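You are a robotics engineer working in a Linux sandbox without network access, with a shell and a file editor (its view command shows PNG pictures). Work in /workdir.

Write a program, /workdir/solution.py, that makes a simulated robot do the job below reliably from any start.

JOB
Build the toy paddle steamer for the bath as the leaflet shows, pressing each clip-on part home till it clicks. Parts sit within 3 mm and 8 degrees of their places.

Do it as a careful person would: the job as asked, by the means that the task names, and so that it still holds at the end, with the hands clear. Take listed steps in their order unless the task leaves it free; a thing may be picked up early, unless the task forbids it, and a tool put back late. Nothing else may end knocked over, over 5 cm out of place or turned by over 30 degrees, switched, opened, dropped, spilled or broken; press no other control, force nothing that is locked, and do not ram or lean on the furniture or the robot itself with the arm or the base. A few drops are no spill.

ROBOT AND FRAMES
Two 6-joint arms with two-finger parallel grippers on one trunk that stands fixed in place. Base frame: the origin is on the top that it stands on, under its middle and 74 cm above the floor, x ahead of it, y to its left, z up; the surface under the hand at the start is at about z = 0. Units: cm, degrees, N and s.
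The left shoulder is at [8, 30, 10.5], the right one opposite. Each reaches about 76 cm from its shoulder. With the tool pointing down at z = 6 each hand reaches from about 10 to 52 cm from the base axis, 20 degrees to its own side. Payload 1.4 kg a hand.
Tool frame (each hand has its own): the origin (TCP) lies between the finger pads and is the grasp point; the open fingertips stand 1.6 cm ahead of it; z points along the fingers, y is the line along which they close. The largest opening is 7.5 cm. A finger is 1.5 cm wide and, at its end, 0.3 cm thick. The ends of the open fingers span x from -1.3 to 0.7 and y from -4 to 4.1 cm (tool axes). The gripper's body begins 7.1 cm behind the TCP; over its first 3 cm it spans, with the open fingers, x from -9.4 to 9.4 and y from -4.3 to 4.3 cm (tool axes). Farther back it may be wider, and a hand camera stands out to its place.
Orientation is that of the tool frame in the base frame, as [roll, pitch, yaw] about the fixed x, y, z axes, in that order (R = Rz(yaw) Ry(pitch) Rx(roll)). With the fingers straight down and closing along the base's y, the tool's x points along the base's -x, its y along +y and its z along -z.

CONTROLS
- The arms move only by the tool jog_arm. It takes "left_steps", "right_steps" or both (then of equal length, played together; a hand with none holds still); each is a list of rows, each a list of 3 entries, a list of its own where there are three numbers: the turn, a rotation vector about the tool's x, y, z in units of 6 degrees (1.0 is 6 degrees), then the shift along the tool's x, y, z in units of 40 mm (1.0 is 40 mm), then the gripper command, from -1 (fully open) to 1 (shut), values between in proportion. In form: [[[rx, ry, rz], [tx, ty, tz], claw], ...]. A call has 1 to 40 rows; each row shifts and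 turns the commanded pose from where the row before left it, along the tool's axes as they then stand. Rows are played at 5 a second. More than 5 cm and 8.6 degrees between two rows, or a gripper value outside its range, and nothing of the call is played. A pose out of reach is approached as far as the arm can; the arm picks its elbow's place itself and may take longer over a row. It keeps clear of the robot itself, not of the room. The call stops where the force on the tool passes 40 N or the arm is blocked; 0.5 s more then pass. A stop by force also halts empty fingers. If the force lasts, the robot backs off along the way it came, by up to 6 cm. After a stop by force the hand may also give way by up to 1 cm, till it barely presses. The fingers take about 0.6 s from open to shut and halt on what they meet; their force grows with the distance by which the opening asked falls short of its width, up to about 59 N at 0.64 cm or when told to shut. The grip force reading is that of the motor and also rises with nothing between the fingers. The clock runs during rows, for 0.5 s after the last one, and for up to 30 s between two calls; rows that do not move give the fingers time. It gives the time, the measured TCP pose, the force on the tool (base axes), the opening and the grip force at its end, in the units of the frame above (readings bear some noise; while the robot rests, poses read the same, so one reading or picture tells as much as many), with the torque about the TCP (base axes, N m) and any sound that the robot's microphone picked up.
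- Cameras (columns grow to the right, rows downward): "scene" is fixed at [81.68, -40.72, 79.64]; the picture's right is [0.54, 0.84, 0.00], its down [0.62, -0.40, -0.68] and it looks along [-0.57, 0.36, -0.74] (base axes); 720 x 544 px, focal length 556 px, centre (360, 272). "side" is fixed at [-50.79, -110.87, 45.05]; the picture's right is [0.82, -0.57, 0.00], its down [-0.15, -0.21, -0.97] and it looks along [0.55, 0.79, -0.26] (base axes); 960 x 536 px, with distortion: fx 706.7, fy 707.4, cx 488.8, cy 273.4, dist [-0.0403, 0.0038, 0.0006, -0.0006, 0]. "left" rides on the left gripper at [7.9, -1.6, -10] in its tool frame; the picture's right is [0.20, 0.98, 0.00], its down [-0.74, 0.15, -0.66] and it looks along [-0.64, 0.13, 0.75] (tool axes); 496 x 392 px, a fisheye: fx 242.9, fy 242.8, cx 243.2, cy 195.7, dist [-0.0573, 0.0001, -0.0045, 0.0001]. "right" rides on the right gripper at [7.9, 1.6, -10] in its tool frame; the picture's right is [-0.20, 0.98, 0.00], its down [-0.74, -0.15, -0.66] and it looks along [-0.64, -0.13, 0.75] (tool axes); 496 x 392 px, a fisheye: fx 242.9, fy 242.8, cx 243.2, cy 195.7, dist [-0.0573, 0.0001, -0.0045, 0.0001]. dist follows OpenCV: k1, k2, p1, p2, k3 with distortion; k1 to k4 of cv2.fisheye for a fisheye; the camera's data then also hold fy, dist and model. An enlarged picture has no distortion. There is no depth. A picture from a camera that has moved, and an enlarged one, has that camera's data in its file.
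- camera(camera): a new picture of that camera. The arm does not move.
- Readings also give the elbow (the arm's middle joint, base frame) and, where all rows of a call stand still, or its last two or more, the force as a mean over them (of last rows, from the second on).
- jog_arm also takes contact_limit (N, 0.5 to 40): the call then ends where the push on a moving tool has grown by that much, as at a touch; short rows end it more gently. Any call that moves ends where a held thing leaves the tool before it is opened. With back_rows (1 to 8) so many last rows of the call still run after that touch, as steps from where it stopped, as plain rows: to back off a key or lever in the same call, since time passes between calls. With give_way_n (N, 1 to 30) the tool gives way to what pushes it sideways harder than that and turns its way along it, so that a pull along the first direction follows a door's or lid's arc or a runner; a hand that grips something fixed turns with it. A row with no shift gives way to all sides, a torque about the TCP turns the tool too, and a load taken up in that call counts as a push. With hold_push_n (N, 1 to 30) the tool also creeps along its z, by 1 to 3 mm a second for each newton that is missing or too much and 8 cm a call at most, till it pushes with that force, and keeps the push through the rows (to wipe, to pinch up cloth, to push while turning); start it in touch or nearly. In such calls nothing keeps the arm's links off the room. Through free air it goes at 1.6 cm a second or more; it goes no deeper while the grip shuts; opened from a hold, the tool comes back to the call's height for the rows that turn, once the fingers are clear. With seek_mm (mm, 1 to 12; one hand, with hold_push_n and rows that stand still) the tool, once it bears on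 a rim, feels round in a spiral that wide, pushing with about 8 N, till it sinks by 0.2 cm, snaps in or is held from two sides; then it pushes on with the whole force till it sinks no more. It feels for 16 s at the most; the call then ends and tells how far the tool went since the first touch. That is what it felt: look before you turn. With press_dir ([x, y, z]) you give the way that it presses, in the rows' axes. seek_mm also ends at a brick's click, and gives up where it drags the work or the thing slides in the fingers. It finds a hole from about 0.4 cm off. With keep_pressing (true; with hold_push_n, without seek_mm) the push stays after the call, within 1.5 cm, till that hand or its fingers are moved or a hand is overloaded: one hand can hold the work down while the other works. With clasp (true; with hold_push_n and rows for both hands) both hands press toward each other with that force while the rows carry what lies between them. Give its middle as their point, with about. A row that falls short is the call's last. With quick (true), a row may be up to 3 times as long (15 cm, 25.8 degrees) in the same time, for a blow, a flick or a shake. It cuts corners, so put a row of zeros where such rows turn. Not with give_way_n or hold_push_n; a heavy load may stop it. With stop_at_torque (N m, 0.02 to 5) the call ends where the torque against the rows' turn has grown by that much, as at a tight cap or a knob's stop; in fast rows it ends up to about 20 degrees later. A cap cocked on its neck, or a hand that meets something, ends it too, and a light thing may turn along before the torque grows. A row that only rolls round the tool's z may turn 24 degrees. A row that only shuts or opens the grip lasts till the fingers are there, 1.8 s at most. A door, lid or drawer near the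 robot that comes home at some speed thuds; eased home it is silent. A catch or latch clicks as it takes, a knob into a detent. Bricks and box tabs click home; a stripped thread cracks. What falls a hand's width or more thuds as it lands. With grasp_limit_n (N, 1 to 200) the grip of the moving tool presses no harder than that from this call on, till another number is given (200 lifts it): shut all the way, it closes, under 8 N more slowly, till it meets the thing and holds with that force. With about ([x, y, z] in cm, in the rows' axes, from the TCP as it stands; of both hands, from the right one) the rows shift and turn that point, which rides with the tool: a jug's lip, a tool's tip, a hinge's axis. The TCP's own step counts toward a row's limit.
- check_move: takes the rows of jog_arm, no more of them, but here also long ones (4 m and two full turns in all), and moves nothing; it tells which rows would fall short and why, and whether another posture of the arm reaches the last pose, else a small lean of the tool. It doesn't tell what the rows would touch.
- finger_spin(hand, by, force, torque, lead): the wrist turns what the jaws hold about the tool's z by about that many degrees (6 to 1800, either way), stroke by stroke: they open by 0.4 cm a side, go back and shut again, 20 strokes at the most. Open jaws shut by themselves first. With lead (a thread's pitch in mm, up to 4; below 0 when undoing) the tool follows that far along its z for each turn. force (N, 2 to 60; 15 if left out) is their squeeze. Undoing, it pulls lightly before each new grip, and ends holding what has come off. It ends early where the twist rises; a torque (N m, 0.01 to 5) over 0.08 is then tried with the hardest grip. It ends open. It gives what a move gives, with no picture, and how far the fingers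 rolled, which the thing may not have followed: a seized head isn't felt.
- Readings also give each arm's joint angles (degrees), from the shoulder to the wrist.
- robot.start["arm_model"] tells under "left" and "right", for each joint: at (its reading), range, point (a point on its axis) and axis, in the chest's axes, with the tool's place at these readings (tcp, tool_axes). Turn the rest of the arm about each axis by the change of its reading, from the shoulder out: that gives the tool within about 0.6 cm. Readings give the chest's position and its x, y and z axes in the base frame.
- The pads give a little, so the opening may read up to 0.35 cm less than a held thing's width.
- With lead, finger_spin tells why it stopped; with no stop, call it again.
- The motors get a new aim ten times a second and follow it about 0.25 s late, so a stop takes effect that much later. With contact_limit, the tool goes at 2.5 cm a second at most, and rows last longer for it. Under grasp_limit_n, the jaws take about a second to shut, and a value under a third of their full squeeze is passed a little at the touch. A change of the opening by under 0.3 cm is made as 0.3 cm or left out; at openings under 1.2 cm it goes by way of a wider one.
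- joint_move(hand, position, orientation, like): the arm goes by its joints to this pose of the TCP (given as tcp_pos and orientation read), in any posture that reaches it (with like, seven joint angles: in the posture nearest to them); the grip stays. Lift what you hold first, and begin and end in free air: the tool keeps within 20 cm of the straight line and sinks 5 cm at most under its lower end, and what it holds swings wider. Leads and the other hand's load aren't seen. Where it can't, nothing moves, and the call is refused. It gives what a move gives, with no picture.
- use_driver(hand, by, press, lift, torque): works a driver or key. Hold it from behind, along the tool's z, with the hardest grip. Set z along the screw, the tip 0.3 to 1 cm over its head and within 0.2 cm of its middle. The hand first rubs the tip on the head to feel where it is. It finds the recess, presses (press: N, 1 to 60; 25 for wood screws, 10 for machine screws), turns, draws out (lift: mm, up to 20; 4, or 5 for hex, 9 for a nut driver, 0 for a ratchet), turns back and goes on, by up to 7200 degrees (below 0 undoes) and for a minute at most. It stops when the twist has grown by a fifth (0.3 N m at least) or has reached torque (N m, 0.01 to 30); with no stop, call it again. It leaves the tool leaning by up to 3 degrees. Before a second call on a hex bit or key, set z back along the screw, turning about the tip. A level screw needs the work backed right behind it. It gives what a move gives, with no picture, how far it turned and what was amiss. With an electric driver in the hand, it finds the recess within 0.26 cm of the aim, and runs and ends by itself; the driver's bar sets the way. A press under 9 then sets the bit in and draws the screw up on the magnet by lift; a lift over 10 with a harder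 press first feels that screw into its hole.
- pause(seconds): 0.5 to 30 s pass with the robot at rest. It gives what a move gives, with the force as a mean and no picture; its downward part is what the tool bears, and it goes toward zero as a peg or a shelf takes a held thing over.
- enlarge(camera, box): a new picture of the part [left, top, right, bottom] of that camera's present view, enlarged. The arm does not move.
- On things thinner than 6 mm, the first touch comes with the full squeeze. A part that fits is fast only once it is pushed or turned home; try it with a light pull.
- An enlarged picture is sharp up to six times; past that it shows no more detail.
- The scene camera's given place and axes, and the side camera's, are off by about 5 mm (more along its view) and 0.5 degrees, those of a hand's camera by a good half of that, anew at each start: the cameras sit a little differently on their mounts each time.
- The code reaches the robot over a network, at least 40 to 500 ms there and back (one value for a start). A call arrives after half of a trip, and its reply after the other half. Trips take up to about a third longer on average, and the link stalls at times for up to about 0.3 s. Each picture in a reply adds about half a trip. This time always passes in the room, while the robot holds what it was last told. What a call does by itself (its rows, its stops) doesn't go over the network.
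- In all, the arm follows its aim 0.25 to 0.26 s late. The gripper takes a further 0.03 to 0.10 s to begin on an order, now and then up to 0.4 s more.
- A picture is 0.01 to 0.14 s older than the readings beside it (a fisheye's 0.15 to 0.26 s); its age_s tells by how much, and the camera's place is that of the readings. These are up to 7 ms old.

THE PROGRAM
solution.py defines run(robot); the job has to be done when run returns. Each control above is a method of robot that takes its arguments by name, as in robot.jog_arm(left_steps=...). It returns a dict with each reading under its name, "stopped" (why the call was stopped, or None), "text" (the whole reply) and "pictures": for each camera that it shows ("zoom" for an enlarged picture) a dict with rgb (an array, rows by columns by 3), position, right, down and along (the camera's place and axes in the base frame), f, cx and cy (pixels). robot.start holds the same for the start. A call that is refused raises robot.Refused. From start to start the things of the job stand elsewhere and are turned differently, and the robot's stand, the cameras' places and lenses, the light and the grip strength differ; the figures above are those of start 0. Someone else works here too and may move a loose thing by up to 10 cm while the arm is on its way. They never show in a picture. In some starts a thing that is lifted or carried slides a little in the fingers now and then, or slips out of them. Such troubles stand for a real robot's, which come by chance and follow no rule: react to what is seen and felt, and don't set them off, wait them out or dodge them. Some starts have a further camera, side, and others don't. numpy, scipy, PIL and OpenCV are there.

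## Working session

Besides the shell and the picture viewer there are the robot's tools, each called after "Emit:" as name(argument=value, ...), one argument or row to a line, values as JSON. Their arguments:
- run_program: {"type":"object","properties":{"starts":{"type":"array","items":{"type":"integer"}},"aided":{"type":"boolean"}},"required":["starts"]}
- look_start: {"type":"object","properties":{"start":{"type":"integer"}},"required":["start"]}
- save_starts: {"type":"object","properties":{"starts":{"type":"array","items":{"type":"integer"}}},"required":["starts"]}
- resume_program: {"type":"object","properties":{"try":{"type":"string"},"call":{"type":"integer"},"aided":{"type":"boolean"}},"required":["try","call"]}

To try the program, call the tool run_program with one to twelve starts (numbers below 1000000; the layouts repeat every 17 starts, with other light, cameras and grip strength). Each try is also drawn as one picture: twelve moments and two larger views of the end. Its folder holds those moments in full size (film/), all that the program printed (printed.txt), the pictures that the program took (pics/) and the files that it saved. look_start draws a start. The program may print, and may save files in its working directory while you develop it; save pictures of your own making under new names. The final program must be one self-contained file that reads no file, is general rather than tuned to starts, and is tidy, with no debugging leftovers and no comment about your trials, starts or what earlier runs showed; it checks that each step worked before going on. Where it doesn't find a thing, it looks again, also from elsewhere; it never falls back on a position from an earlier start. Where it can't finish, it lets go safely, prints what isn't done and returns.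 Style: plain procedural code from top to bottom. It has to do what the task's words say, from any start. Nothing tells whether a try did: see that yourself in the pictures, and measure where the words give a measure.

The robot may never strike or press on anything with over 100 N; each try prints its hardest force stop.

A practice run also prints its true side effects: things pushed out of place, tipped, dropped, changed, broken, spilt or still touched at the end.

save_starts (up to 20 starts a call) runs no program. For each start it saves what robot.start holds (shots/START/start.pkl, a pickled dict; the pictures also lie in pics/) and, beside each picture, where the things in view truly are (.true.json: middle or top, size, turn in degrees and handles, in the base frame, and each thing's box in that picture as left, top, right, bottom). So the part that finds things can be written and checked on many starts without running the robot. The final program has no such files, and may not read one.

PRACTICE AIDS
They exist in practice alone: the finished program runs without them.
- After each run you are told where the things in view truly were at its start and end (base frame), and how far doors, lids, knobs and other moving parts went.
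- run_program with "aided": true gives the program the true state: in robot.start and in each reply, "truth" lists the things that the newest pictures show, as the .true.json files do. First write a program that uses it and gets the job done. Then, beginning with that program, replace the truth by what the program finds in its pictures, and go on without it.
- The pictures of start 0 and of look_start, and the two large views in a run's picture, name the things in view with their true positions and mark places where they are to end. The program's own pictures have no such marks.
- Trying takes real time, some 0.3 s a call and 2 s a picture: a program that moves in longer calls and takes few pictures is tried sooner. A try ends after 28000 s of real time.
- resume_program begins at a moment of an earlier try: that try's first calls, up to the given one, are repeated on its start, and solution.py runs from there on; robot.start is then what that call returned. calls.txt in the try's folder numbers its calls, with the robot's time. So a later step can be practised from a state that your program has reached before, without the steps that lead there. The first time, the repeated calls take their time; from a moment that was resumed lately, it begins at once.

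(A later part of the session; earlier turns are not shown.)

```bash
cd /workdir && cat p/60_grasp.py p/65_hold.py
```

```text
# ---------------------------------------------------------------- choosing how to take and turn a part

# Where a part may be pinched: the point, the turn about z of the closing line from y, and the width there.
BITES = dict(
    motor=[((0, 0, z), turn, width) for z in (1.6, 2.3) for turn, width in ((0, 2.8), (90, 3.2))],
    ballast=[((0, 0, 1.19), 0, 2.58)],
    shaft=[((0, 0, 0), 90, 1.7)],
    deck=[((0.4, 0, 1.0), 0, 3.93)],
    mast=[((0, 0, 4.5), 0, 1.19), ((0, 0, 7.0), 0, 0.69)],
    lantern=[((0, 0, 2.6), 0, 1.7), ((0, 0, 1.4), 0, 1.37)],
    barrel=[((0, 0, 1.29), 0, 1.7), ((0, 0, 1.75), 0, 1.7)],
    knob=[((0, 0, 2.15), 0, 0.55), ((0, 0, 2.09), 90, 2.8), ((0, 0, 0.75), 90, 1.2), ((0, 0, 0.75), 0, 1.2)],
    cabin=[((x, 0, 1.9), 0, 4.9) for x in (-1.5, 0, 1.5)],
    guard=[((0, 0, 1.1), 0, 2.3), ((0, 0, 2.6), 90, 0.88), ((0, 0, 2.6), 0, 0.88)],
    wheelhouse=[((0, 0, 1.3), 0, 3.38), ((0, 0, 1.3), 90, 2.58)],
    funnel=[((0, 0, 2.3), 0, 2.05), ((0, 0, 3.4), 0, 2.09)],
    ring=[((0, 0, 0.39), 0, 2.59)],
    roof=[((0, 0, 0.42), 0, 3.58)],
    basket=[((0, 0, 0.9), 0, 2.28)],
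    flag=[((0, 0, 1.1), turn, 1.39) for turn in (0, 30, -30, 45, -45, 60, -60)])

# Points of the finger's pad in the tool's x and z, and how far each lies from the pad's edge.
PADS = ((0, 0.65, 0.62), (0, 1.0, 0.33), (0.28, 1.0, 0.33), (-0.55, 1.0, 0.33), (0.42, 1.14, 0.19), (-0.05, 1.14, 0.19),
        (-0.62, 1.14, 0.19))
ROOM_TO_TAKE, ROOM_TO_LEAVE = 1.0, 0.6
HOVER, RUN_UP = 0.35, 1.2


@cache
def grasps(kind):
    """The tool's poses in the part's frame, the width that each holds, and a price for being less sure."""
    found = []
    for point, turn, width in BITES[kind]:
        for half in (0,) if kind in ROUND else (0, 180):
            for a in range(0, 360, 5):
                R = rz(turn + half) @ ry(a)
                found += [(pose(R, point - R @ (x, 0, z)), width, 0.22 / inset + 0.15 / width) for x, z, inset in PADS]
    return tuple(np.array(column) for column in zip(*found))


@cache
def twins(kind):
    """The moves of a part in its own frame that make no difference to it."""
    turns = SYMMETRIES[kind]
    if kind in ROUND:
        turns = [R @ rz(a) for R in turns for a in range(0, 360, 15)]
    middle = SHAPES[kind]["middle"] * (0, 0, 1)
    return np.array([pose(R, middle - R @ middle) for R in turns])


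def levelled(kind, T):
    """T, with a part that spins freely spun so that a line to close along is level."""
    if kind == "shaft":
        return T @ pose(ry(np.degrees(np.arctan2(T[2, 0], T[2, 2]))))
    if kind in ROUND:
        return T @ pose(rz(np.degrees(np.arctan2(T[2, 1], T[2, 0]))))
    return T


def hand_prices(arm, field, tools, openings, lift):
    """The price of having the hand at each pose and of lifting it from there; infinite where it can't be done."""
    q, prices = posture(arm, tools), np.full(len(tools), np.inf)
    k = np.flatnonzero(leeway(q) > 1)
    free = np.minimum(leeway(q[k]), leeway(posture(arm, shift(0, 0, lift) @ tools[k])))
    fits = (free > 1) & (hand_clearance(field, tools[k], openings[k], HAND[:16]) > 0.04)
    k, free = k[fits], free[fits]
    gap = np.minimum(hand_clearance(field, tools[k], openings[k]), arm_clearance(field, frames_of(arm, q[k])))
    k, free, gap = k[gap > 0.04], free[gap > 0.04], gap[gap > 0.04]
    far = np.maximum(norm(tools[k, :2, 3] - arm["shoulder"][:2, 3]) - 40, 0)
    prices[k] = 0.06 / gap + 2.5 / (free + 2) + 0.004 * far ** 2 + 0.4 * (1 + tools[k, 2, 2])
    return prices


def seating_prices(arm, tools, point):
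    """What is added where a part is to be seated at the point: for a low view, and for a push that bends the wrist."""
    sight = unit(point - (tools @ mount(arm))[:, :3, 3])
    lever = jacobian(arm, np.tile(point, (len(tools), 1)), posture(arm, tools))[:, 2, 3:]
    return 2.5 * (1 + sight[:, 2]) ** 2 + (lever ** 2).sum(1) / 200


def grip_prices(world, field, kind, poses, step=None):
    """For poses of a part that differ only in place and heading: the price of each grasp with each hand.

    With a step, the poses are on its seat. Gives the prices and the twins that they hold for, by pose, hand and grasp.
    """
    G, width, price = grasps(kind)
    lift, spare = (step["entry"] + HOVER + RUN_UP, ROOM_TO_LEAVE) if step else (2.0, ROOM_TO_TAKE)
    T = (poses[0] @ twins(kind))[:, None] @ G
    twin, g = np.nonzero((T[..., 2, 2] < -0.2) & (np.abs(T[..., 2, 1]) < 0.6))
    T = T[twin, g]
    floor = apply(poses[0], SHAPES[kind]["V"])[:, 2].min()
    own = hand_clearance(own_field(kind, poses[0], -99 if step or len(poses) == 1 else floor), T, width[g] + ROOM_TO_TAKE)
    twin, g, T, own = (a[own > 0.03] for a in (twin, g, T, own))
    base = price[g] * (1.5 if step else 1) + (T[:, 2, 1] / 0.45) ** 2 + 0.02 / own
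    prices, best = np.full((len(poses), 2, len(G)), np.inf, np.float32), np.zeros((len(poses), 2, len(G)), np.int8)
    for s, P in enumerate(poses):
        tools = P @ inv(poses[0]) @ T
        for h, arm in enumerate(world["arms"].values()):
            total = base + hand_prices(arm, field, tools, width[g] + spare, lift)
            order = np.flatnonzero(total < np.inf)
            if step:
                total[order] += seating_prices(arm, tools[order], P[:3, 3])
            order = order[np.argsort(-total[order])]
            prices[s, h, g[order]], best[s, h, g[order]] = total[order], twin[order]
    return prices, best


# The directions in a part's frame that point up when it lies on its side.
LYING = dict(knob=[(0, 1, -0.225)], flag=[(0.225, 1, 0), (0.225, -1, 0)], lantern=[(1, 0, 0.065)],
             wheelhouse=[(0, 1, 0), (1, 0, 0)], cabin=[(0, 1, 0), (0, -1, 0)], guard=[(0, 1, 0)], motor=[(0, 1, 0)],
             shaft=[], deck=[], ring=[])


def rests(kind):
    """The ways in which a part can stand or lie on a flat top at z = 0: upright first."""
    V, middle = SHAPES[kind]["V"], SHAPES[kind]["middle"] * (0, 0, 1)
    turns = [turn_between(unit(up), UP) for up in [UP] + LYING.get(kind, [(1, 0, 0)])]
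    return [levelled(kind, pose(R, -np.r_[(R @ middle)[:2], (V @ R[2]).min()])) for R in turns]


def free_spots(world, field, kind, shunned, number=9):
    """Flat, empty places on the board or the table where a part can be set down, spread well apart and from a point."""
    ring = RINGS[min(np.searchsorted(RINGS * CELL, SHAPES[kind]["radius"] + 1.2), len(RINGS) - 1)]
    high = field["layers"][..., list(RINGS).index(ring)]
    low = cv2.erode(world["ground"], np.ones((2 * ring + 1, 2 * ring + 1), np.uint8))
    tall = cv2.distanceTransform((field["layers"][..., 0] < 1.8).astype(np.uint8), cv2.DIST_L2, 3) * CELL
    i, j = (5 * a for a in np.nonzero(((high - low < 0.02) & (high < 1))[::5, ::5]))
    spots = np.c_[CORNER + CELL * (np.c_[i, j] + 0.5), high[i, j]]
    reach = np.array([norm(spots[:, :2] - arm["shoulder"][:2, 3]) for arm in world["arms"].values()]).min(0)
    worth = np.minimum(tall[i, j], 7) - 0.25 * np.abs(reach - 34) + 2 * spots[:, 2]
    worth[(spots[:, 0] < 12) | (spots[:, 0] > 52) | (np.abs(spots[:, 1]) > 42)] = -99
    worth[tall[i, j] < SHAPES[kind]["radius"] + 1] = -99
    if shunned is not None:
        worth[norm(spots - shunned) < 12] = -99
    chosen = []
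    while len(chosen) < number and len(worth) and worth.max() > -50:
        chosen.append(spots[worth.argmax()])
        worth[norm(spots - chosen[-1]) < 8] = -99
    return chosen


def stopovers(world, field, part, step, aside):
    """Yields groups of poses in which a part may be let go on its way, each with the step if they are on its pin."""
    kind = part["kind"]
    full = 360 // min(len(SYMMETRIES[kind]), 2)
    if kind in ("knob", "flag") and not aside:
        yield [seat_of(world, step) @ pose(rz(a)) for a in range(15, full, 15)], step
    spots = free_spots(world, field, kind, middle_of(kind, part["T"]) if aside else None)
    for k, rest in enumerate(rests(kind) if spots else ()):
        headings = range(0, 360, 20) if k else (0, 7) if kind in ROUND else range(0, full, 20)
        yield [pose(rz(a), spot) @ rest for spot in spots for a in headings], None


def plan_move(world, part, step, aside=False):
    """The first move of the cheapest way to get a part to its seat, with stopovers where they help; or nothing.

    With aside, the part is only to be put out of the way, ready for its step.
    """
    kind, field = part["kind"], room(world, part)
    ends, steps, start = [seat_of(world, step)], [step], levelled(kind, part["T"])
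    (take,), (taken,) = grip_prices(world, field, kind, [start])
    prices, placed = grip_prices(world, room(world, part, step) if aside else field, kind, ends, step)
    take, first = take + part["failed"], prices + (np.inf if aside else 0)
    if np.isinf(take.min()):
        return None
    for poses, on_pin in stopovers(world, field, part, step, aside):
        if (take + first).min() < (5 if len(ends) == 1 else 11):
            break
        ends, steps = ends + poses, steps + [on_pin] * len(poses)
        prices, placed = (np.concatenate(both) for both in
                          zip((prices, placed), grip_prices(world, field, kind, poses, on_pin)))
        first = np.concatenate([prices[:1], prices[1:] + np.inf])
        for _ in range(3):
            first[1:] = prices[1:] + 0.5 + (prices[1:] + first.min(0)).min((1, 2), keepdims=True)
        first[0] += np.inf if aside else 0
    total = take + first
    s, h, g = np.unravel_index(total.argmin(), total.shape)
    if np.isinf(total[s, h, g]):
        return None
    note("plan", kind, "take %.2f (best %.2f) put %.2f total %.2f (seat best %.2f)" % (take[h, g], take.min(), prices[s, h, g], total[s, h, g], prices[0].min()), "h", h, "g", g // 504, g // 7 % 72 * 5, g % 7, "end", s, len(ends), ends[s][:3, 3], ends[s][2, 2])  #DEV
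    return dict(part=part, arm=list(world["arms"].values())[h], grasp=grasps(kind)[0][g], width=grasps(kind)[1][g],
                start=start @ twins(kind)[taken[h, g]], end=ends[s] @ twins(kind)[placed[s, h, g]],
                step=steps[s], last=s == 0, price=total[s, h, g])


def seat_of(world, step):
    """The pose in which the step's part is home."""
    return world["boat"] @ shift(*step["seat"])


def take_price(world, part, field):
    return grip_prices(world, field, part["kind"], [levelled(part["kind"], part["T"])])[0].min()
# ---------------------------------------------------------------- taking a part and setting it down

# The joints' stiffness in N cm for each radian, and turns that take up the play of those that a descent leaves alone.
STIFFNESS = np.array([35000, 35000, 38000, 1000, 1000, 1000])
PLAY = np.array([0.7, 0, 0, 0, -1.3, 1.3])


def come_down(arm, goal, opening=None):
    """Brings the tool down onto a pose nearby with the play of each joint taken up the same way every time."""
    q = posture(arm, goal) + arm["lag"]
    high = raised(arm, q, RUN_UP)
    arrived = jog(arm, [high + PLAY, high + PLAY, high, (high + q) / 2, q], opening, cm=1.5, degrees=4, rest=0)
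    arm["lag"] += (arm["aim"] - arm["q"] - arm["lag"]) * (0.7 if arm["lag"].any() else 1)
    return arrived


def rise_by(arm, height):
    """Lifts the tool straight up."""
    steps = int(np.ceil(height / 1.5))
    return jog(arm, [raised(arm, arm["aim"], height * (k + 1) / steps) for k in range(steps)], cm=1.5, rest=0)


def refit(view, kind, T, prior, reach, others):
    """Fits a part that is expected at T; looks further afield if it is not there. Gives the fit, or nothing."""
    shape, point = SHAPES[kind], middle_of(kind, T)
    start = shift(*slide(view, [(shape, T)], others, reach)) @ T
    results = [fit([view], [(shape, HERE)], S, prior, r, others, mean=T) for S, r in ((T, 0.5 * reach), (start, 0.2))]
    result = max(results, key=lambda r: r["support"])
    if result["support"] < 0.6:
        found = search(view, kind, point, 2 * reach, lambda R: np.ones(len(R), bool), others, 0.7)
        if found["score"] > GOOD and found["support"] > result["support"] + 0.05:
            result = found
    if result["points"] > 30:
        result = fit([view], [(shape, HERE)], result["T"], prior * 0.5, 0.06, others, count=500, rounds=2)
        result["T"] = nearest_twin(kind, result["T"], T)
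    note("refit", kind, "support %.2f n %d" % (result["support"], result["points"]),  #DEV
         np.degrees(difference(result["T"], T, shape["middle"])[:3]), difference(result["T"], T, shape["middle"])[3:])  #DEV
    show("refit_" + kind, view, [(shape, result["T"])], others)  #DEV
    return result if result["support"] > 0.5 and result["points"] > 30 else None


def look_at(world, arm, part, reach):
    """Renews the pose of a loose part from where the hand is. Tells whether it was seen."""
    kind, others = part["kind"], jaws(arm) + bodies(world, part)
    view = hand_view(arm, middle_of(kind, part["T"]), SHAPES[kind]["radius"] + 2 * reach + 0.5)
    free = refit(view, kind, part["T"], spread(5, (reach, reach, 0.3)), reach, others)
    if free:
        part["T"] = (rested(world, view, kind, free, others) or free)["T"]
        deeper = middle_of(kind, free["T"]) - middle_of(kind, part["T"])
        part["T"] = shift(*deeper * 0.5 * np.exp(-(norm(deeper) / 0.4) ** 2)) @ part["T"]
    return bool(free)


def look_in_hand(world, arm, known=False):
    """Renews the pose of the held part in the hand, if it isn't known or has slid. Tells whether it was seen there."""
    part, T = arm["held"], tool(arm)
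    kind, axes, expected = part["kind"], np.kron(np.eye(2), T[:3, :3]), T @ part["grip"]
    view, others = hand_view(arm, middle_of(kind, expected), SHAPES[kind]["radius"] + 1.2), jaws(arm)[:3] + bodies(world)
    result = refit(view, kind, expected, axes @ spread((2, 6, 2), (0.25, 0.1, 0.25)) @ axes.T, 0.4, others)
    if result and known:
        same = fit([view], [(SHAPES[kind], HERE)], expected, spread(0.02, 0.002), 0.03, others, count=500, rounds=1)
        note("   same %.2f" % same["support"])  #DEV
        if same["support"] > result["support"] - 0.06:
            return True
    if result:
        part["grip"] = inv(T) @ result["T"]
    return bool(result)


def take(world, part, move):
    """Picks a part up as planned. Tells whether it is in the hand; if not, its pose is renewed or forgotten."""
    arm, kind, width = move["arm"], part["kind"], move["width"]
    planned, goal = part["T"], move["start"] @ move["grasp"]
    over = np.clip(apply(planned, SHAPES[kind]["V"])[:, 2].max() - apply(goal, HAND[:8, :3])[:, 2].min(), 0.8, 4) + 0.4
    make_way(world, arm)
    travel(world, arm, raised(arm, posture(arm, goal), over + 2.0), width + 2.5)
    point, arm["lag"] = middle_of(kind, planned), np.zeros(6)
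    locate(world, arm, hand_view(arm, point, 40), landmarks_of(world), point)
    for k in range(4):
        if not look_at(world, arm, part, 0.3 if k else 0.8):
            part["T"] = None
            return False
        if not alike(kind, part["T"], planned, 0.7, 8):
            return False
        goal = nearest_twin(kind, part["T"], move["start"]) @ move["grasp"]
        above = tool(arm, raised(arm, posture(arm, goal), over))
        note("   off", difference(tool(arm), above, np.zeros(3))[3:])  #DEV
        if k and norm(difference(tool(arm), above, np.zeros(3))[3:5]) < 0.15 or k == 3:
            break
        come_down(arm, above, width + ROOM_TO_TAKE)
    jog(arm, [raised(arm, posture(arm, goal), h) + arm["lag"] for h in np.linspace(over, 0, 4)[1:]], cm=0.7, rest=0)
    note("at grasp", difference(tool(arm), goal, np.zeros(3))[3:], arm["force"])  #DEV
    before = inv(tool(arm)) @ goal @ inv(move["grasp"])
    jog(arm, [], width - 0.25, rest=2)
    jog(arm, [], 0, rest=2)
    note("closed", "gap %.2f width %.2f" % (arm["gap"], width), arm["reply"][arm["hand"] + "_gripper_force"], arm["force"])  #DEV
    part["grip"] = shift(0, -(before @ move["grasp"])[1, 3], 0) @ before
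    part["T"], arm["held"] = None, part
    rise_by(arm, 2.5)
    if abs(arm["gap"] - width) < 0.6 and look_in_hand(world, arm):
        note("grip off plan", np.degrees(difference(part["grip"], inv(move["grasp"]), SHAPES[kind]["middle"])[:3]), difference(part["grip"], inv(move["grasp"]), SHAPES[kind]["middle"])[3:])  #DEV
        return True
    jog(arm, [posture(arm, shift(0, 0, 0.2) @ goal)], cm=0.7)
    let_go(world, arm)
    return False


def let_go(world, arm):
    """Opens the fingers and lifts them off the part."""
    part = arm["held"]
    part["T"], arm["held"] = tool(arm) @ part.pop("grip"), None
    jog(arm, [], arm["gap"] + 0.2 + ROOM_TO_LEAVE, rest=3)
    top = apply(part["T"], SHAPES[part["kind"]]["V"])[:, 2].max()
    rise_by(arm, np.clip(top - apply(tool(arm), HAND[:8, :3])[:, 2].min(), 0.5, 4) + 1.2)


def holding(arm, end, height=0):
    """The tool's pose at which the held part is this high above the pose end."""
    return shift(0, 0, height) @ end @ inv(arm["held"]["grip"])


def held_off(arm, end):
    """The turn and the shift by which the held part lies off the pose end."""
    return difference(tool(arm) @ arm["held"]["grip"], end, np.zeros(3))


def suited(arm, end, planned):
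    """The pose end, spun if the held part spins freely so that the tool is turned most like the planned pose."""
    kind = arm["held"]["kind"]
    if kind in ROUND or kind == "shaft":
        axis = 1 if kind == "shaft" else 2
        spins = [end @ pose(rot(np.radians(a) * np.eye(3)[axis])) for a in range(-60, 61)]
        return min(spins, key=lambda T: angle(holding(arm, T)[:3, :3] @ planned[:3, :3].T))
    return end


def bear(arm, end, height, force=0):
    """Commands the held part to this height above the pose end, and beyond it so far that it bears down with a force."""
    q = posture(arm, holding(arm, end, height))
    give = np.degrees(jacobian(arm, end[:3, 3] + height * UP, q).T @ (-force * UP) / STIFFNESS)
    return jog(arm, [np.clip(q + arm["lag"] + give, LOWEST - 1, HIGHEST + 1)], cm=0.3, degrees=1.5, rest=0)


def set_down(world, move):
    """Sets the held part down on a free spot."""
    arm, planned = move["arm"], move["end"] @ move["grasp"]
    end, arm["lag"] = suited(arm, move["end"], planned), np.zeros(6)
    travel(world, arm, raised(arm, posture(arm, holding(arm, end)), 2.5))
    locate(world, arm, hand_view(arm, end[:3, 3], 40), landmarks_of(world), end[:3, 3])
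    look_in_hand(world, arm, True)
    end = suited(arm, move["end"], planned)
    come_down(arm, holding(arm, end, 0.6))
    rest = arm["force"][2]
    for height in np.arange(0.3, -0.9, -0.15):
        bear(arm, end, height)
        note("   down %.2f" % height, held_off(arm, end)[3:], arm["force"])  #DEV
        if arm["force"][2] > rest + 3:
            break
    let_go(world, arm)


def boat_marks(world):
    return [(SHAPES[p["kind"]], p["T"]) for p in world["parts"] if p["seated"]]


def fit_on(world, move, step):
    """Puts the held part on its seat."""
    arm, entry = move["arm"], step["entry"]
    part, planned, arm["lag"] = arm["held"], move["end"] @ move["grasp"], np.zeros(6)
    end = suited(arm, move["end"], planned)
    travel(world, arm, raised(arm, posture(arm, holding(arm, end)), entry + HOVER + RUN_UP + 0.5))
    point, radius = end[:3, 3] + entry * UP, max(8, SHAPES[part["kind"]]["radius"] + 4)
    marks = landmarks_of(world) if part["kind"] == "deck" else boat_marks(world)
    locate(world, arm, hand_view(arm, point, 20), marks, point)
    look_in_hand(world, arm, True)
    end = suited(arm, move["end"], planned)
    for k in range(6):
        come_down(arm, holding(arm, end, entry + HOVER + (0.4 if k == 0 else 0)))
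        locate(world, arm, hand_view(arm, point, radius), marks, point)
        off = held_off(arm, end)
        note("   align", np.degrees(off[:3]), off[3:] - (entry + HOVER) * UP, arm["force"], arm["lag"])  #DEV
        if k and norm(off[3:5]) + 0.5 * SHAPES[part["kind"]]["radius"] * abs(off[2]) < 0.06 + 0.01 * k:
            break
    note("tool", tool(arm)[:3, 2], "q", arm["q"])  #DEV
    rest, height, force, T = arm["force"][2], entry + HOVER, 0, HERE
    for k in range(40):
        bearing = arm["force"][2] - rest
        if bearing > 28 or height < -0.8 and force == 0 or force > 34:
            break
        if bearing < 3 and force == 0:
            height -= 0.2
        else:
            force = max(min(force + 4, bearing + 8), 0)
            height = max(seen[2], -0.2)
        if not bear(arm, end, height, force): note(arm["reply"]["text"]); break
        view = hand_view(arm, point, radius)
        for reach in (0.6, 0.1): r = fit([view], marks, T, spread(1.5, 0.7), reach, jaws(arm), point, HERE, 700, 2); T = r["T"]
        true = inv(T) @ tool(arm)
        seen = difference(true @ part["grip"], end, np.zeros(3))
        note("   cmd %.2f %2.0f" % (height, force), "read", held_off(arm, end)[3:], "seen", np.degrees(seen[:3]), seen[3:], "%.2f" % r["support"], "F", arm["force"], "lag", arm["aim"] - arm["q"], "flex", arm["q"] - posture(arm, true), [(k_, v) for k_, v in arm["reply"].items() if "sound" in k_ or "mic" in k_ or "hear" in k_])
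        DEV.setdefault("flex", []).append((part["kind"], arm["hand"], force, arm["aim"], arm["q"], arm["lag"].copy(), posture(arm, true), arm["force"], r["support"], seen))
        seen = seen[3:]
        if "click" in arm["reply"]["text"]: note("   TEXT", arm["reply"]["text"][-200:], list(arm["reply"])); break
    pickle.dump(DEV["flex"], open("flex.pkl", "wb"))
    bear(arm, end, seen[2])
    locate(world, arm, hand_view(arm, point, radius), marks, point)  #DEV
    look_in_hand(world, arm, True)  #DEV
    d = held_off(arm, end)  #DEV
    note("SEATED?", part["kind"], np.degrees(d[:3]), d[3:], "sight", unit(end[:3, 3] - camera(arm)[:3, 3]))  #DEV
    let_go(world, arm)
    locate(world, arm, hand_view(arm, point, radius), marks, point)  #DEV
    view = hand_view(arm, middle_of(part["kind"], end), SHAPES[part["kind"]]["radius"] + 1.5)  #DEV
    refit(view, part["kind"], end, spread(4, 0.3), 0.4, jaws(arm) + bodies(world, part))  #DEV
    part["T"], part["seated"] = end, True
    return d[5] < 0.25
```

```bash
cd /workdir && cat p/80_job.py p/85_dev.py p/90_run.py p/30_fit.py
```

```text
# ---------------------------------------------------------------- the job

def loose_parts(world):
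    return [part for part in world["parts"] if part["T"] is not None and not part["seated"]]


def last_step(part):
    return [step for step in LEAFLET if step["kind"] == part["kind"]][-1]


def save_from_the_boat(world, step):
    """Moves the later parts aside that the growing boat would make hard to take."""
    for part in loose_parts(world):
        x, y, _ = apply(inv(world["boat"]), middle_of(part["kind"], part["T"]))
        if part["kind"] != step["kind"] and abs(x) < 18 and -12 < y and part["moves"] < 3:
            later = take_price(world, part, room(world, part, last_step(part)))
            if later > 3 and later > take_price(world, part, room(world, part)) + 1.2:
                move = plan_move(world, part, last_step(part), True)
                if move:
                    carry(world, move)


def clear_the_way(world, part, step, price):
    """Moves a loose part aside that keeps this one from being put on for less than the price. Tells if there was one."""
    ends = middle_of(part["kind"], part["T"]), seat_of(world, step)[:3, 3]
    near = [(norm(ends - middle_of(p["kind"], p["T"])).min() - SHAPES[p["kind"]]["radius"], p)
            for p in loose_parts(world) if p is not part and p["moves"] < 3]
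    near = [p for distance, p in sorted(near, key=lambda pair: pair[0])[:5] if distance < 13]
    for gone in [[p] for p in near] + [near]:
        rest = dict(world, parts=[p for p in world["parts"] if not any(p is other for other in gone)])
        freed = plan_move(rest, part, step)
        for other in gone if freed and freed["price"] < price else ():
            move = plan_move(world, other, last_step(other), True)
            if move:
                carry(world, move)
                return True
    return False
import time, pickle, json, sys
np.set_printoptions(precision=2, suppress=True, linewidth=200)
DEV = dict(n=0, world=None, t0=time.time(), show=True)


def note(*a):
    w = DEV["world"]
    t = max(arm["reply"]["time_s"] for arm in w["arms"].values()) if w else 0
    with open("log.txt", "a") as f:
        print("%6.1f #%d c%.0f" % (t, DEV.get("call", 0), time.process_time()), *["%.2f" % x if isinstance(x, float) else x for x in a], file=f)


def show(tag, view, bodies, others=()):
    if not DEV["show"]:
        return
    im = np.clip(view["image"] @ np.linalg.inv(OPPONENT).T, 0, 255).astype(np.uint8)
    if len(bodies):
        p = edge_points(view, bodies, others, 400)
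        if len(p["uv"]):
            w, s = edge_peaks(view, p, 3)
            for uv, ok in zip(p["uv"] + .5, (s * np.exp(-.5 * (w / .8) ** 2)).sum(1) > .1):
                cv2.rectangle(im, (int(uv[0]), int(uv[1])), (int(uv[0]) + 1, int(uv[1]) + 1), (0, 255, 0) if ok else (255, 0, 255), -1)
    DEV["n"] += 1
    os.makedirs("d", exist_ok=True)
    cv2.imwrite("d/%03d_%s.jpg" % (DEV["n"], tag), im[:, :, ::-1], [cv2.IMWRITE_JPEG_QUALITY, 85])
    note("   pic", DEV["n"], tag)


def save(world, name="world.pkl"):
    robot = world["robot"]
    for a in list(world["arms"].values()) + [world]: a["robot"] = None
    pickle.dump(world, open(name, "wb"))
    for a in list(world["arms"].values()) + [world]: a["robot"] = robot


class Spy:
    """Logs what is unusual in the replies and keeps the truth."""
    KNOWN = ("tcp_pos", "orientation", "wrist_", "finger_gap", "gripper_force", "joint", "elbow", "chest", "time_s", "of its own")

    def __init__(self, robot):
        self.robot, self.start, self.Refused, self.n = robot, robot.start, robot.Refused, 0

    def __getattr__(self, name):
        def call(**k):
            r = getattr(self.robot, name)(**k)
            self.n += 1; DEV["call"] = self.n
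            if "truth" in r: DEV["truth"] = r["truth"]
            odd = [l[:200] for l in r["text"].splitlines() if l.strip() and not any(x in l for x in self.KNOWN) and not l.startswith(("truth", "picture"))]
            keys = [x for x in r if x not in ("stopped", "text", "pictures", "truth") and not any(y in x for y in self.KNOWN)]
            if odd or keys or r["stopped"]: note("ODD", name, self.n, odd, keys, r["stopped"])
            return r
        return call
# ---------------------------------------------------------------- the job

def do_step(world, step):
    for _ in range(6):
        parts = [p for p in world["parts"] if p["kind"] == step["kind"] and not p["seated"]]
        if all(p["T"] is None for p in parts):
            for arm in world["arms"].values():
                survey(world, arm, LOOKOUTS, True)
        moves = [(plan_move(world, p, step), p) for p in parts if p["T"] is not None]
        moves = [m for m in moves if m[0]]
        if not moves:
            return False
        move, part = min(moves, key=lambda m: m[0]["price"])
        if take(world, part, move):
            if move["seat"]:
                return fit_on(world, move, step)
            set_down(world, move)
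    return False


def run(robot):
    world = {}
    DEV["world"] = world; world["arms"] = {"left": dict(reply=robot.start)}  #DEV
    if not set_up(robot, world):
        return
    for step in LEAFLET[:9]:
        note("STEP", step)  #DEV
        ok = do_step(world, step)
        note("RESULT", step["kind"], ok)  #DEV
        save(world)  #DEV
# ---------------------------------------------------------------- fitting shapes to pictures

OPPONENT = np.array([[0.577, 0.577, 0.577], [1.06, -1.06, 0], [0.61, 0.61, -1.22]], np.float32)


def make_view(picture, camera=None):
    """A pinhole picture, ready for fitting, with its camera's pose."""
    if camera is None:
        camera = given_camera(picture)
    rgb = cv2.GaussianBlur(picture["rgb"].astype(np.float32), (0, 0), 0.7)
    return dict(T=camera, f=picture["f"], c=np.array([picture["cx"], picture["cy"]]) - 0.5, image=rgb @ OPPONENT.T,
                size=np.array(rgb.shape[1::-1]))


def given_camera(picture):
    u, _, vt = np.linalg.svd(np.array([picture["right"], picture["down"], picture["along"]]).T)
    return pose(u @ vt, picture["position"])


def pixels(view, X):
    """Where points in the camera's frame fall in the picture."""
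    return view["f"] * X[..., :2] / np.maximum(X[..., 2:], 0.3) + view["c"]


def project(view, points):
    return pixels(view, apply(inv(view["T"]), points))


def rays(view, uv):
    uv = np.asarray(uv, float)
    return np.concatenate([(uv - view["c"]) / view["f"], np.ones(uv.shape[:-1] + (1,))], -1)


def in_picture(view, uv, margin=2):
    return ((uv > margin) & (uv < view["size"] - 1 - margin)).all(-1)


def cast(view, bodies, uv):
    """The depth, colour and normal of what the bodies (mesh, pose) show at the pixels uv."""
    n = len(uv)
    depth, colour, normal = np.full(n, 1e3), np.full(n, -1), np.zeros((n, 3))
    to_camera, ray = inv(view["T"]), rays(view, uv)
    for shape, T in bodies if n else ():
        M = to_camera @ T
        centre = apply(M, shape["middle"])
        near = np.flatnonzero(norm(np.cross(unit(ray), centre)) < shape["radius"])
        if not len(near) or centre[2] < -shape["radius"]:
            continue
        X, N = apply(M, shape["V"]), shape["N"] @ M[:3, :3].T
        offset = (N * X[shape["F"][:, 0]]).sum(1)
        faces = np.flatnonzero((offset < 0) & (X[shape["F"], 2].max(1) > 0.3))
        corners = X[shape["F"][faces]]
        flat = pixels(view, corners)
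        cut = corners[:, :, 2].min(1, keepdims=True) < 0.3
        low = np.where(cut, -1e6, flat.min(1)).astype(np.float32)
        high = np.where(cut, 1e6, flat.max(1)).astype(np.float32)
        u, v = uv[near].astype(np.float32).T[:, :, None]
        i, j = np.nonzero((u >= low[:, 0]) & (u <= high[:, 0]) & (v >= low[:, 1]) & (v <= high[:, 1]))
        i = near[i]
        hit = (np.einsum("nkc,nc->nk", np.cross(corners, corners[:, [1, 2, 0]])[j], ray[i]) <= 0).all(1)
        i, j = i[hit], faces[j[hit]]
        z = offset[j] / np.minimum((N[j] * ray[i]).sum(1), -1e-12)
        np.minimum.at(depth, i, z)
        first = z <= depth[i]
        colour[i[first]], normal[i[first]] = shape["C"][j[first]], N[j[first]]
    return depth, colour, normal


def edge_points(view, bodies, others, count):
    """About count points on the visible edges of the bodies, which the others may hide."""
    to_camera, ends, names = inv(view["T"]), [], []
    for k, (shape, T) in enumerate(bodies):
        M = to_camera @ T
        facing = (shape["N"] * (shape["V"][shape["F"][:, 0]] - inv(M)[:3, 3])).sum(1) < 0
        a, b = facing[shape["EF"]].T
        chosen = np.flatnonzero((a != b) | (a & shape["sharp"]))
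        ends.append(apply(M, shape["V"][shape["E"][chosen]]))
        names.append(np.c_[np.full(len(chosen), k), chosen])
    ends, names = np.vstack(ends), np.vstack(names)
    length = norm(ends[:, 1] - ends[:, 0])
    step = view["f"] * length / np.maximum(ends[:, :, 2].mean(1), 5.0)
    total = np.r_[0, np.cumsum(step)]
    at = np.arange(1.0, total[-1], 2.0)
    e = np.searchsorted(total, at) - 1
    t = (at - total[e]) / step[e]
    X = ends[e, 0] + t[:, None] * (ends[e, 1] - ends[e, 0])
    seen = np.flatnonzero(in_picture(view, pixels(view, X)) & (X[:, 2] > 2))
    seen = seen[np.unique(np.linspace(0, len(seen) - 1, min(len(seen), int(1.5 * count))).astype(int))]
    e, t, X = e[seen], t[seen], X[seen]
    uv = pixels(view, X)
    along = pixels(view, X + 0.01 * unit(ends[e, 1] - ends[e, 0])) - uv
    across = unit(along)[:, ::-1] * [1, -1]
    sides = cast(view, list(bodies) + list(others), np.vstack([uv - 0.04 * across, uv + 0.04 * across]))
    depth, colour, normal = (s.reshape((2, len(uv)) + s.shape[1:]) for s in sides)
    outline = (np.abs(depth[0] - depth[1]) > 0.1) | (colour[0] != colour[1])
    keep = ((np.abs(depth.min(0) - X[:, 2]) < 0.04) & (outline | ((normal[0] * normal[1]).sum(1) < 0.94))
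            & (norm(along) * X[:, 2] > 0.002 * view["f"]))
    return dict(X=apply(view["T"], X[keep]), uv=uv[keep], across=across[keep], colour=colour.T[keep],
                behind=(depth > X[:, 2] + 0.1).T[keep], border=(colour[0] != colour[1])[keep], name=names[e[keep]],
                t=t[keep])


def sample(image, uv):
    uv = uv.astype(np.float32)
    return cv2.remap(image, uv[..., 0], uv[..., 1], cv2.INTER_LINEAR, borderMode=cv2.BORDER_REPLICATE)


def edge_peaks(view, points, reach):
    """The steps in colour on a line across each edge point: their offsets in pixels and their strengths, 0 to 1."""
    offsets = np.arange(-reach - 2, reach + 3)
    line = points["uv"][:, None] + offsets[:, None] * points["across"][:, None]
    along = 1.5 * points["across"][:, None, ::-1] * [1, -1]
    profile = sum(sample(view["image"], line + k * along) for k in (-1, 0, 1)) / 3
    slope = norm(profile[:, 2:] - profile[:, :-2]) / 2
    a, b, c = slope[:, :-2], slope[:, 1:-1], slope[:, 2:]
    contrast = b / (0.012 * profile[:, 2:-2, 0] + 1.5)
    strength = np.where((b > a) & (b >= c) & in_picture(view, line[:, 2:-2]), contrast ** 2 / (contrast ** 2 + 4), 0)
    strength *= 0.25 + 0.75 * b / (b.max(1, keepdims=True) + 1e-6)
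    where = offsets[2:-2] + 0.5 * (a - c) / np.minimum(a - 2 * b + c, -1e-6)
    best = np.argsort(-strength, 1)[:, :4]
    return np.take_along_axis(where, best, 1), np.take_along_axis(strength, best, 1)


def sensitivity(view, points, pivot):
    """How far each edge point moves across its edge, in pixels, for a turn about the pivot and a shift."""
    X, n = apply(inv(view["T"]), points["X"]), points["across"]
    g = (view["f"] / X[:, 2:] * np.c_[n, -(n * X[:, :2]).sum(1) / X[:, 2]]) @ view["T"][:3, :3].T
    return np.c_[np.cross(points["X"] - pivot, g), g]


def spread(turn, move):
    """The information matrix of a pose known to within these degrees and cm."""
    return np.diag(np.r_[np.radians(np.broadcast_to(turn, 3)), np.broadcast_to(move, 3)] ** -2.0)


def match(J, where, strength, d, sigma):
    """Soft pairing of model edges with steps in the picture: the weight and the aim of each edge point."""
    w = strength * np.exp(-0.5 * ((where - (J @ d)[:, None]) / sigma[:, None]) ** 2)
    total = w.sum(1)
    return total / (total + 0.12), (w * where).sum(1) / (total + 1e-12)


def fit(views, pieces, T, prior, reach, others=(), pivot=None, mean=None, count=300, rounds=3):
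    """Fits a body of pieces (mesh, pose in the body) to the views, from T on, searching reach cm round its edges.

    The prior is the information matrix of the pose mean (else T), taken about the body's point pivot.
    """
    pivot = apply(pieces[0][1], pieces[0][0]["middle"]) if pivot is None else pivot
    mean = T if mean is None else mean
    result = dict(T=T, support=0.0, points=0, data=0 * prior, each=[0.0] * len(views))
    for k in range(rounds):
        centre, rows = apply(T, pivot), []
        for i, view in enumerate(views):
            points = edge_points(view, [(shape, T @ M) for shape, M in pieces], others, count)
            if len(points["uv"]) >= 8:
                scale = view["f"] / np.median(apply(inv(view["T"]), points["X"])[:, 2])
                px = int(np.clip(reach * scale / 2.5 ** k, 3, 40))
                rows.append((sensitivity(view, points, centre), *edge_peaks(view, points, px),
                             np.full(len(points["uv"]), px), np.full(len(points["uv"]), i), points["border"]))
        if not rows:
            break
        J, where, strength, px, index, border = (np.concatenate(column) for column in zip(*rows))
        off, d = difference(T, mean, pivot), np.zeros(6)
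        for share in (0.6, 0.45, 0.33, 0.25, 0.18, 0.13, 0.1):
            sigma = np.maximum(share * px, 0.8)
            w, aim = match(J, where, strength, d, sigma)
            JW = J.T * (w / sigma ** 2)
            information = JW @ J + prior
            d = np.linalg.solve(information, JW @ aim - prior @ off)
        T = nudge(T, d, centre)
        w = match(J, where, strength, d, np.full(len(J), 0.8))[0]
        worth = np.where(border, 1.0, 0.4)
        result = dict(T=T, support=w @ worth / worth.sum(), points=len(w), data=JW @ J,
                      each=[(w * worth)[index == i].sum() / (worth[index == i].sum() + 1e-9)
                            for i in range(len(views))])
    return result


def slide(view, bodies, others, reach, count=150):
    """The shift across the line of sight, of reach cm at most, that lays the bodies' edges best on the picture's."""
    points = edge_points(view, bodies, others, count)
    if len(points["uv"]) < 8:
        return np.zeros(3)
    scale = view["f"] / np.median(apply(inv(view["T"]), points["X"])[:, 2])
    k = min(1.0, 12 / (reach * scale))
    gx, gy = edge_field(cv2.resize(view["image"], None, fx=k, fy=k, interpolation=cv2.INTER_AREA))
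    grid = np.stack(np.meshgrid(*[np.arange(-12, 13) * reach * scale * k / 12] * 2), -1).reshape(-1, 2)
    uv = ((points["uv"] + 0.5) * k - 0.5)[:, None] + grid
    double = (points["across"] @ [1, 1j]) ** 2
    score = np.maximum(sample(gx, uv) * double.real[:, None] + sample(gy, uv) * double.imag[:, None], 0).mean(0)
    best = np.argmax(score * (1 - 0.15 * (norm(grid) / (reach * scale * k)) ** 2))
    return view["T"][:3, :2] @ grid[best] / (k * scale)


def edge_field(image):
    """The picture's edges as vectors at twice their normals' angle, up to 1 long."""
    dx, dy = cv2.Sobel(image, -1, 1, 0, scale=0.125), cv2.Sobel(image, -1, 0, 1, scale=0.125)
    xx, yy, xy = (dx * dx).sum(2), (dy * dy).sum(2), (dx * dy).sum(2)
    scale = xx + yy + (0.025 * image[:, :, 0] + 2.5) ** 2
    return (xx - yy) / scale, 2 * xy / scale
```

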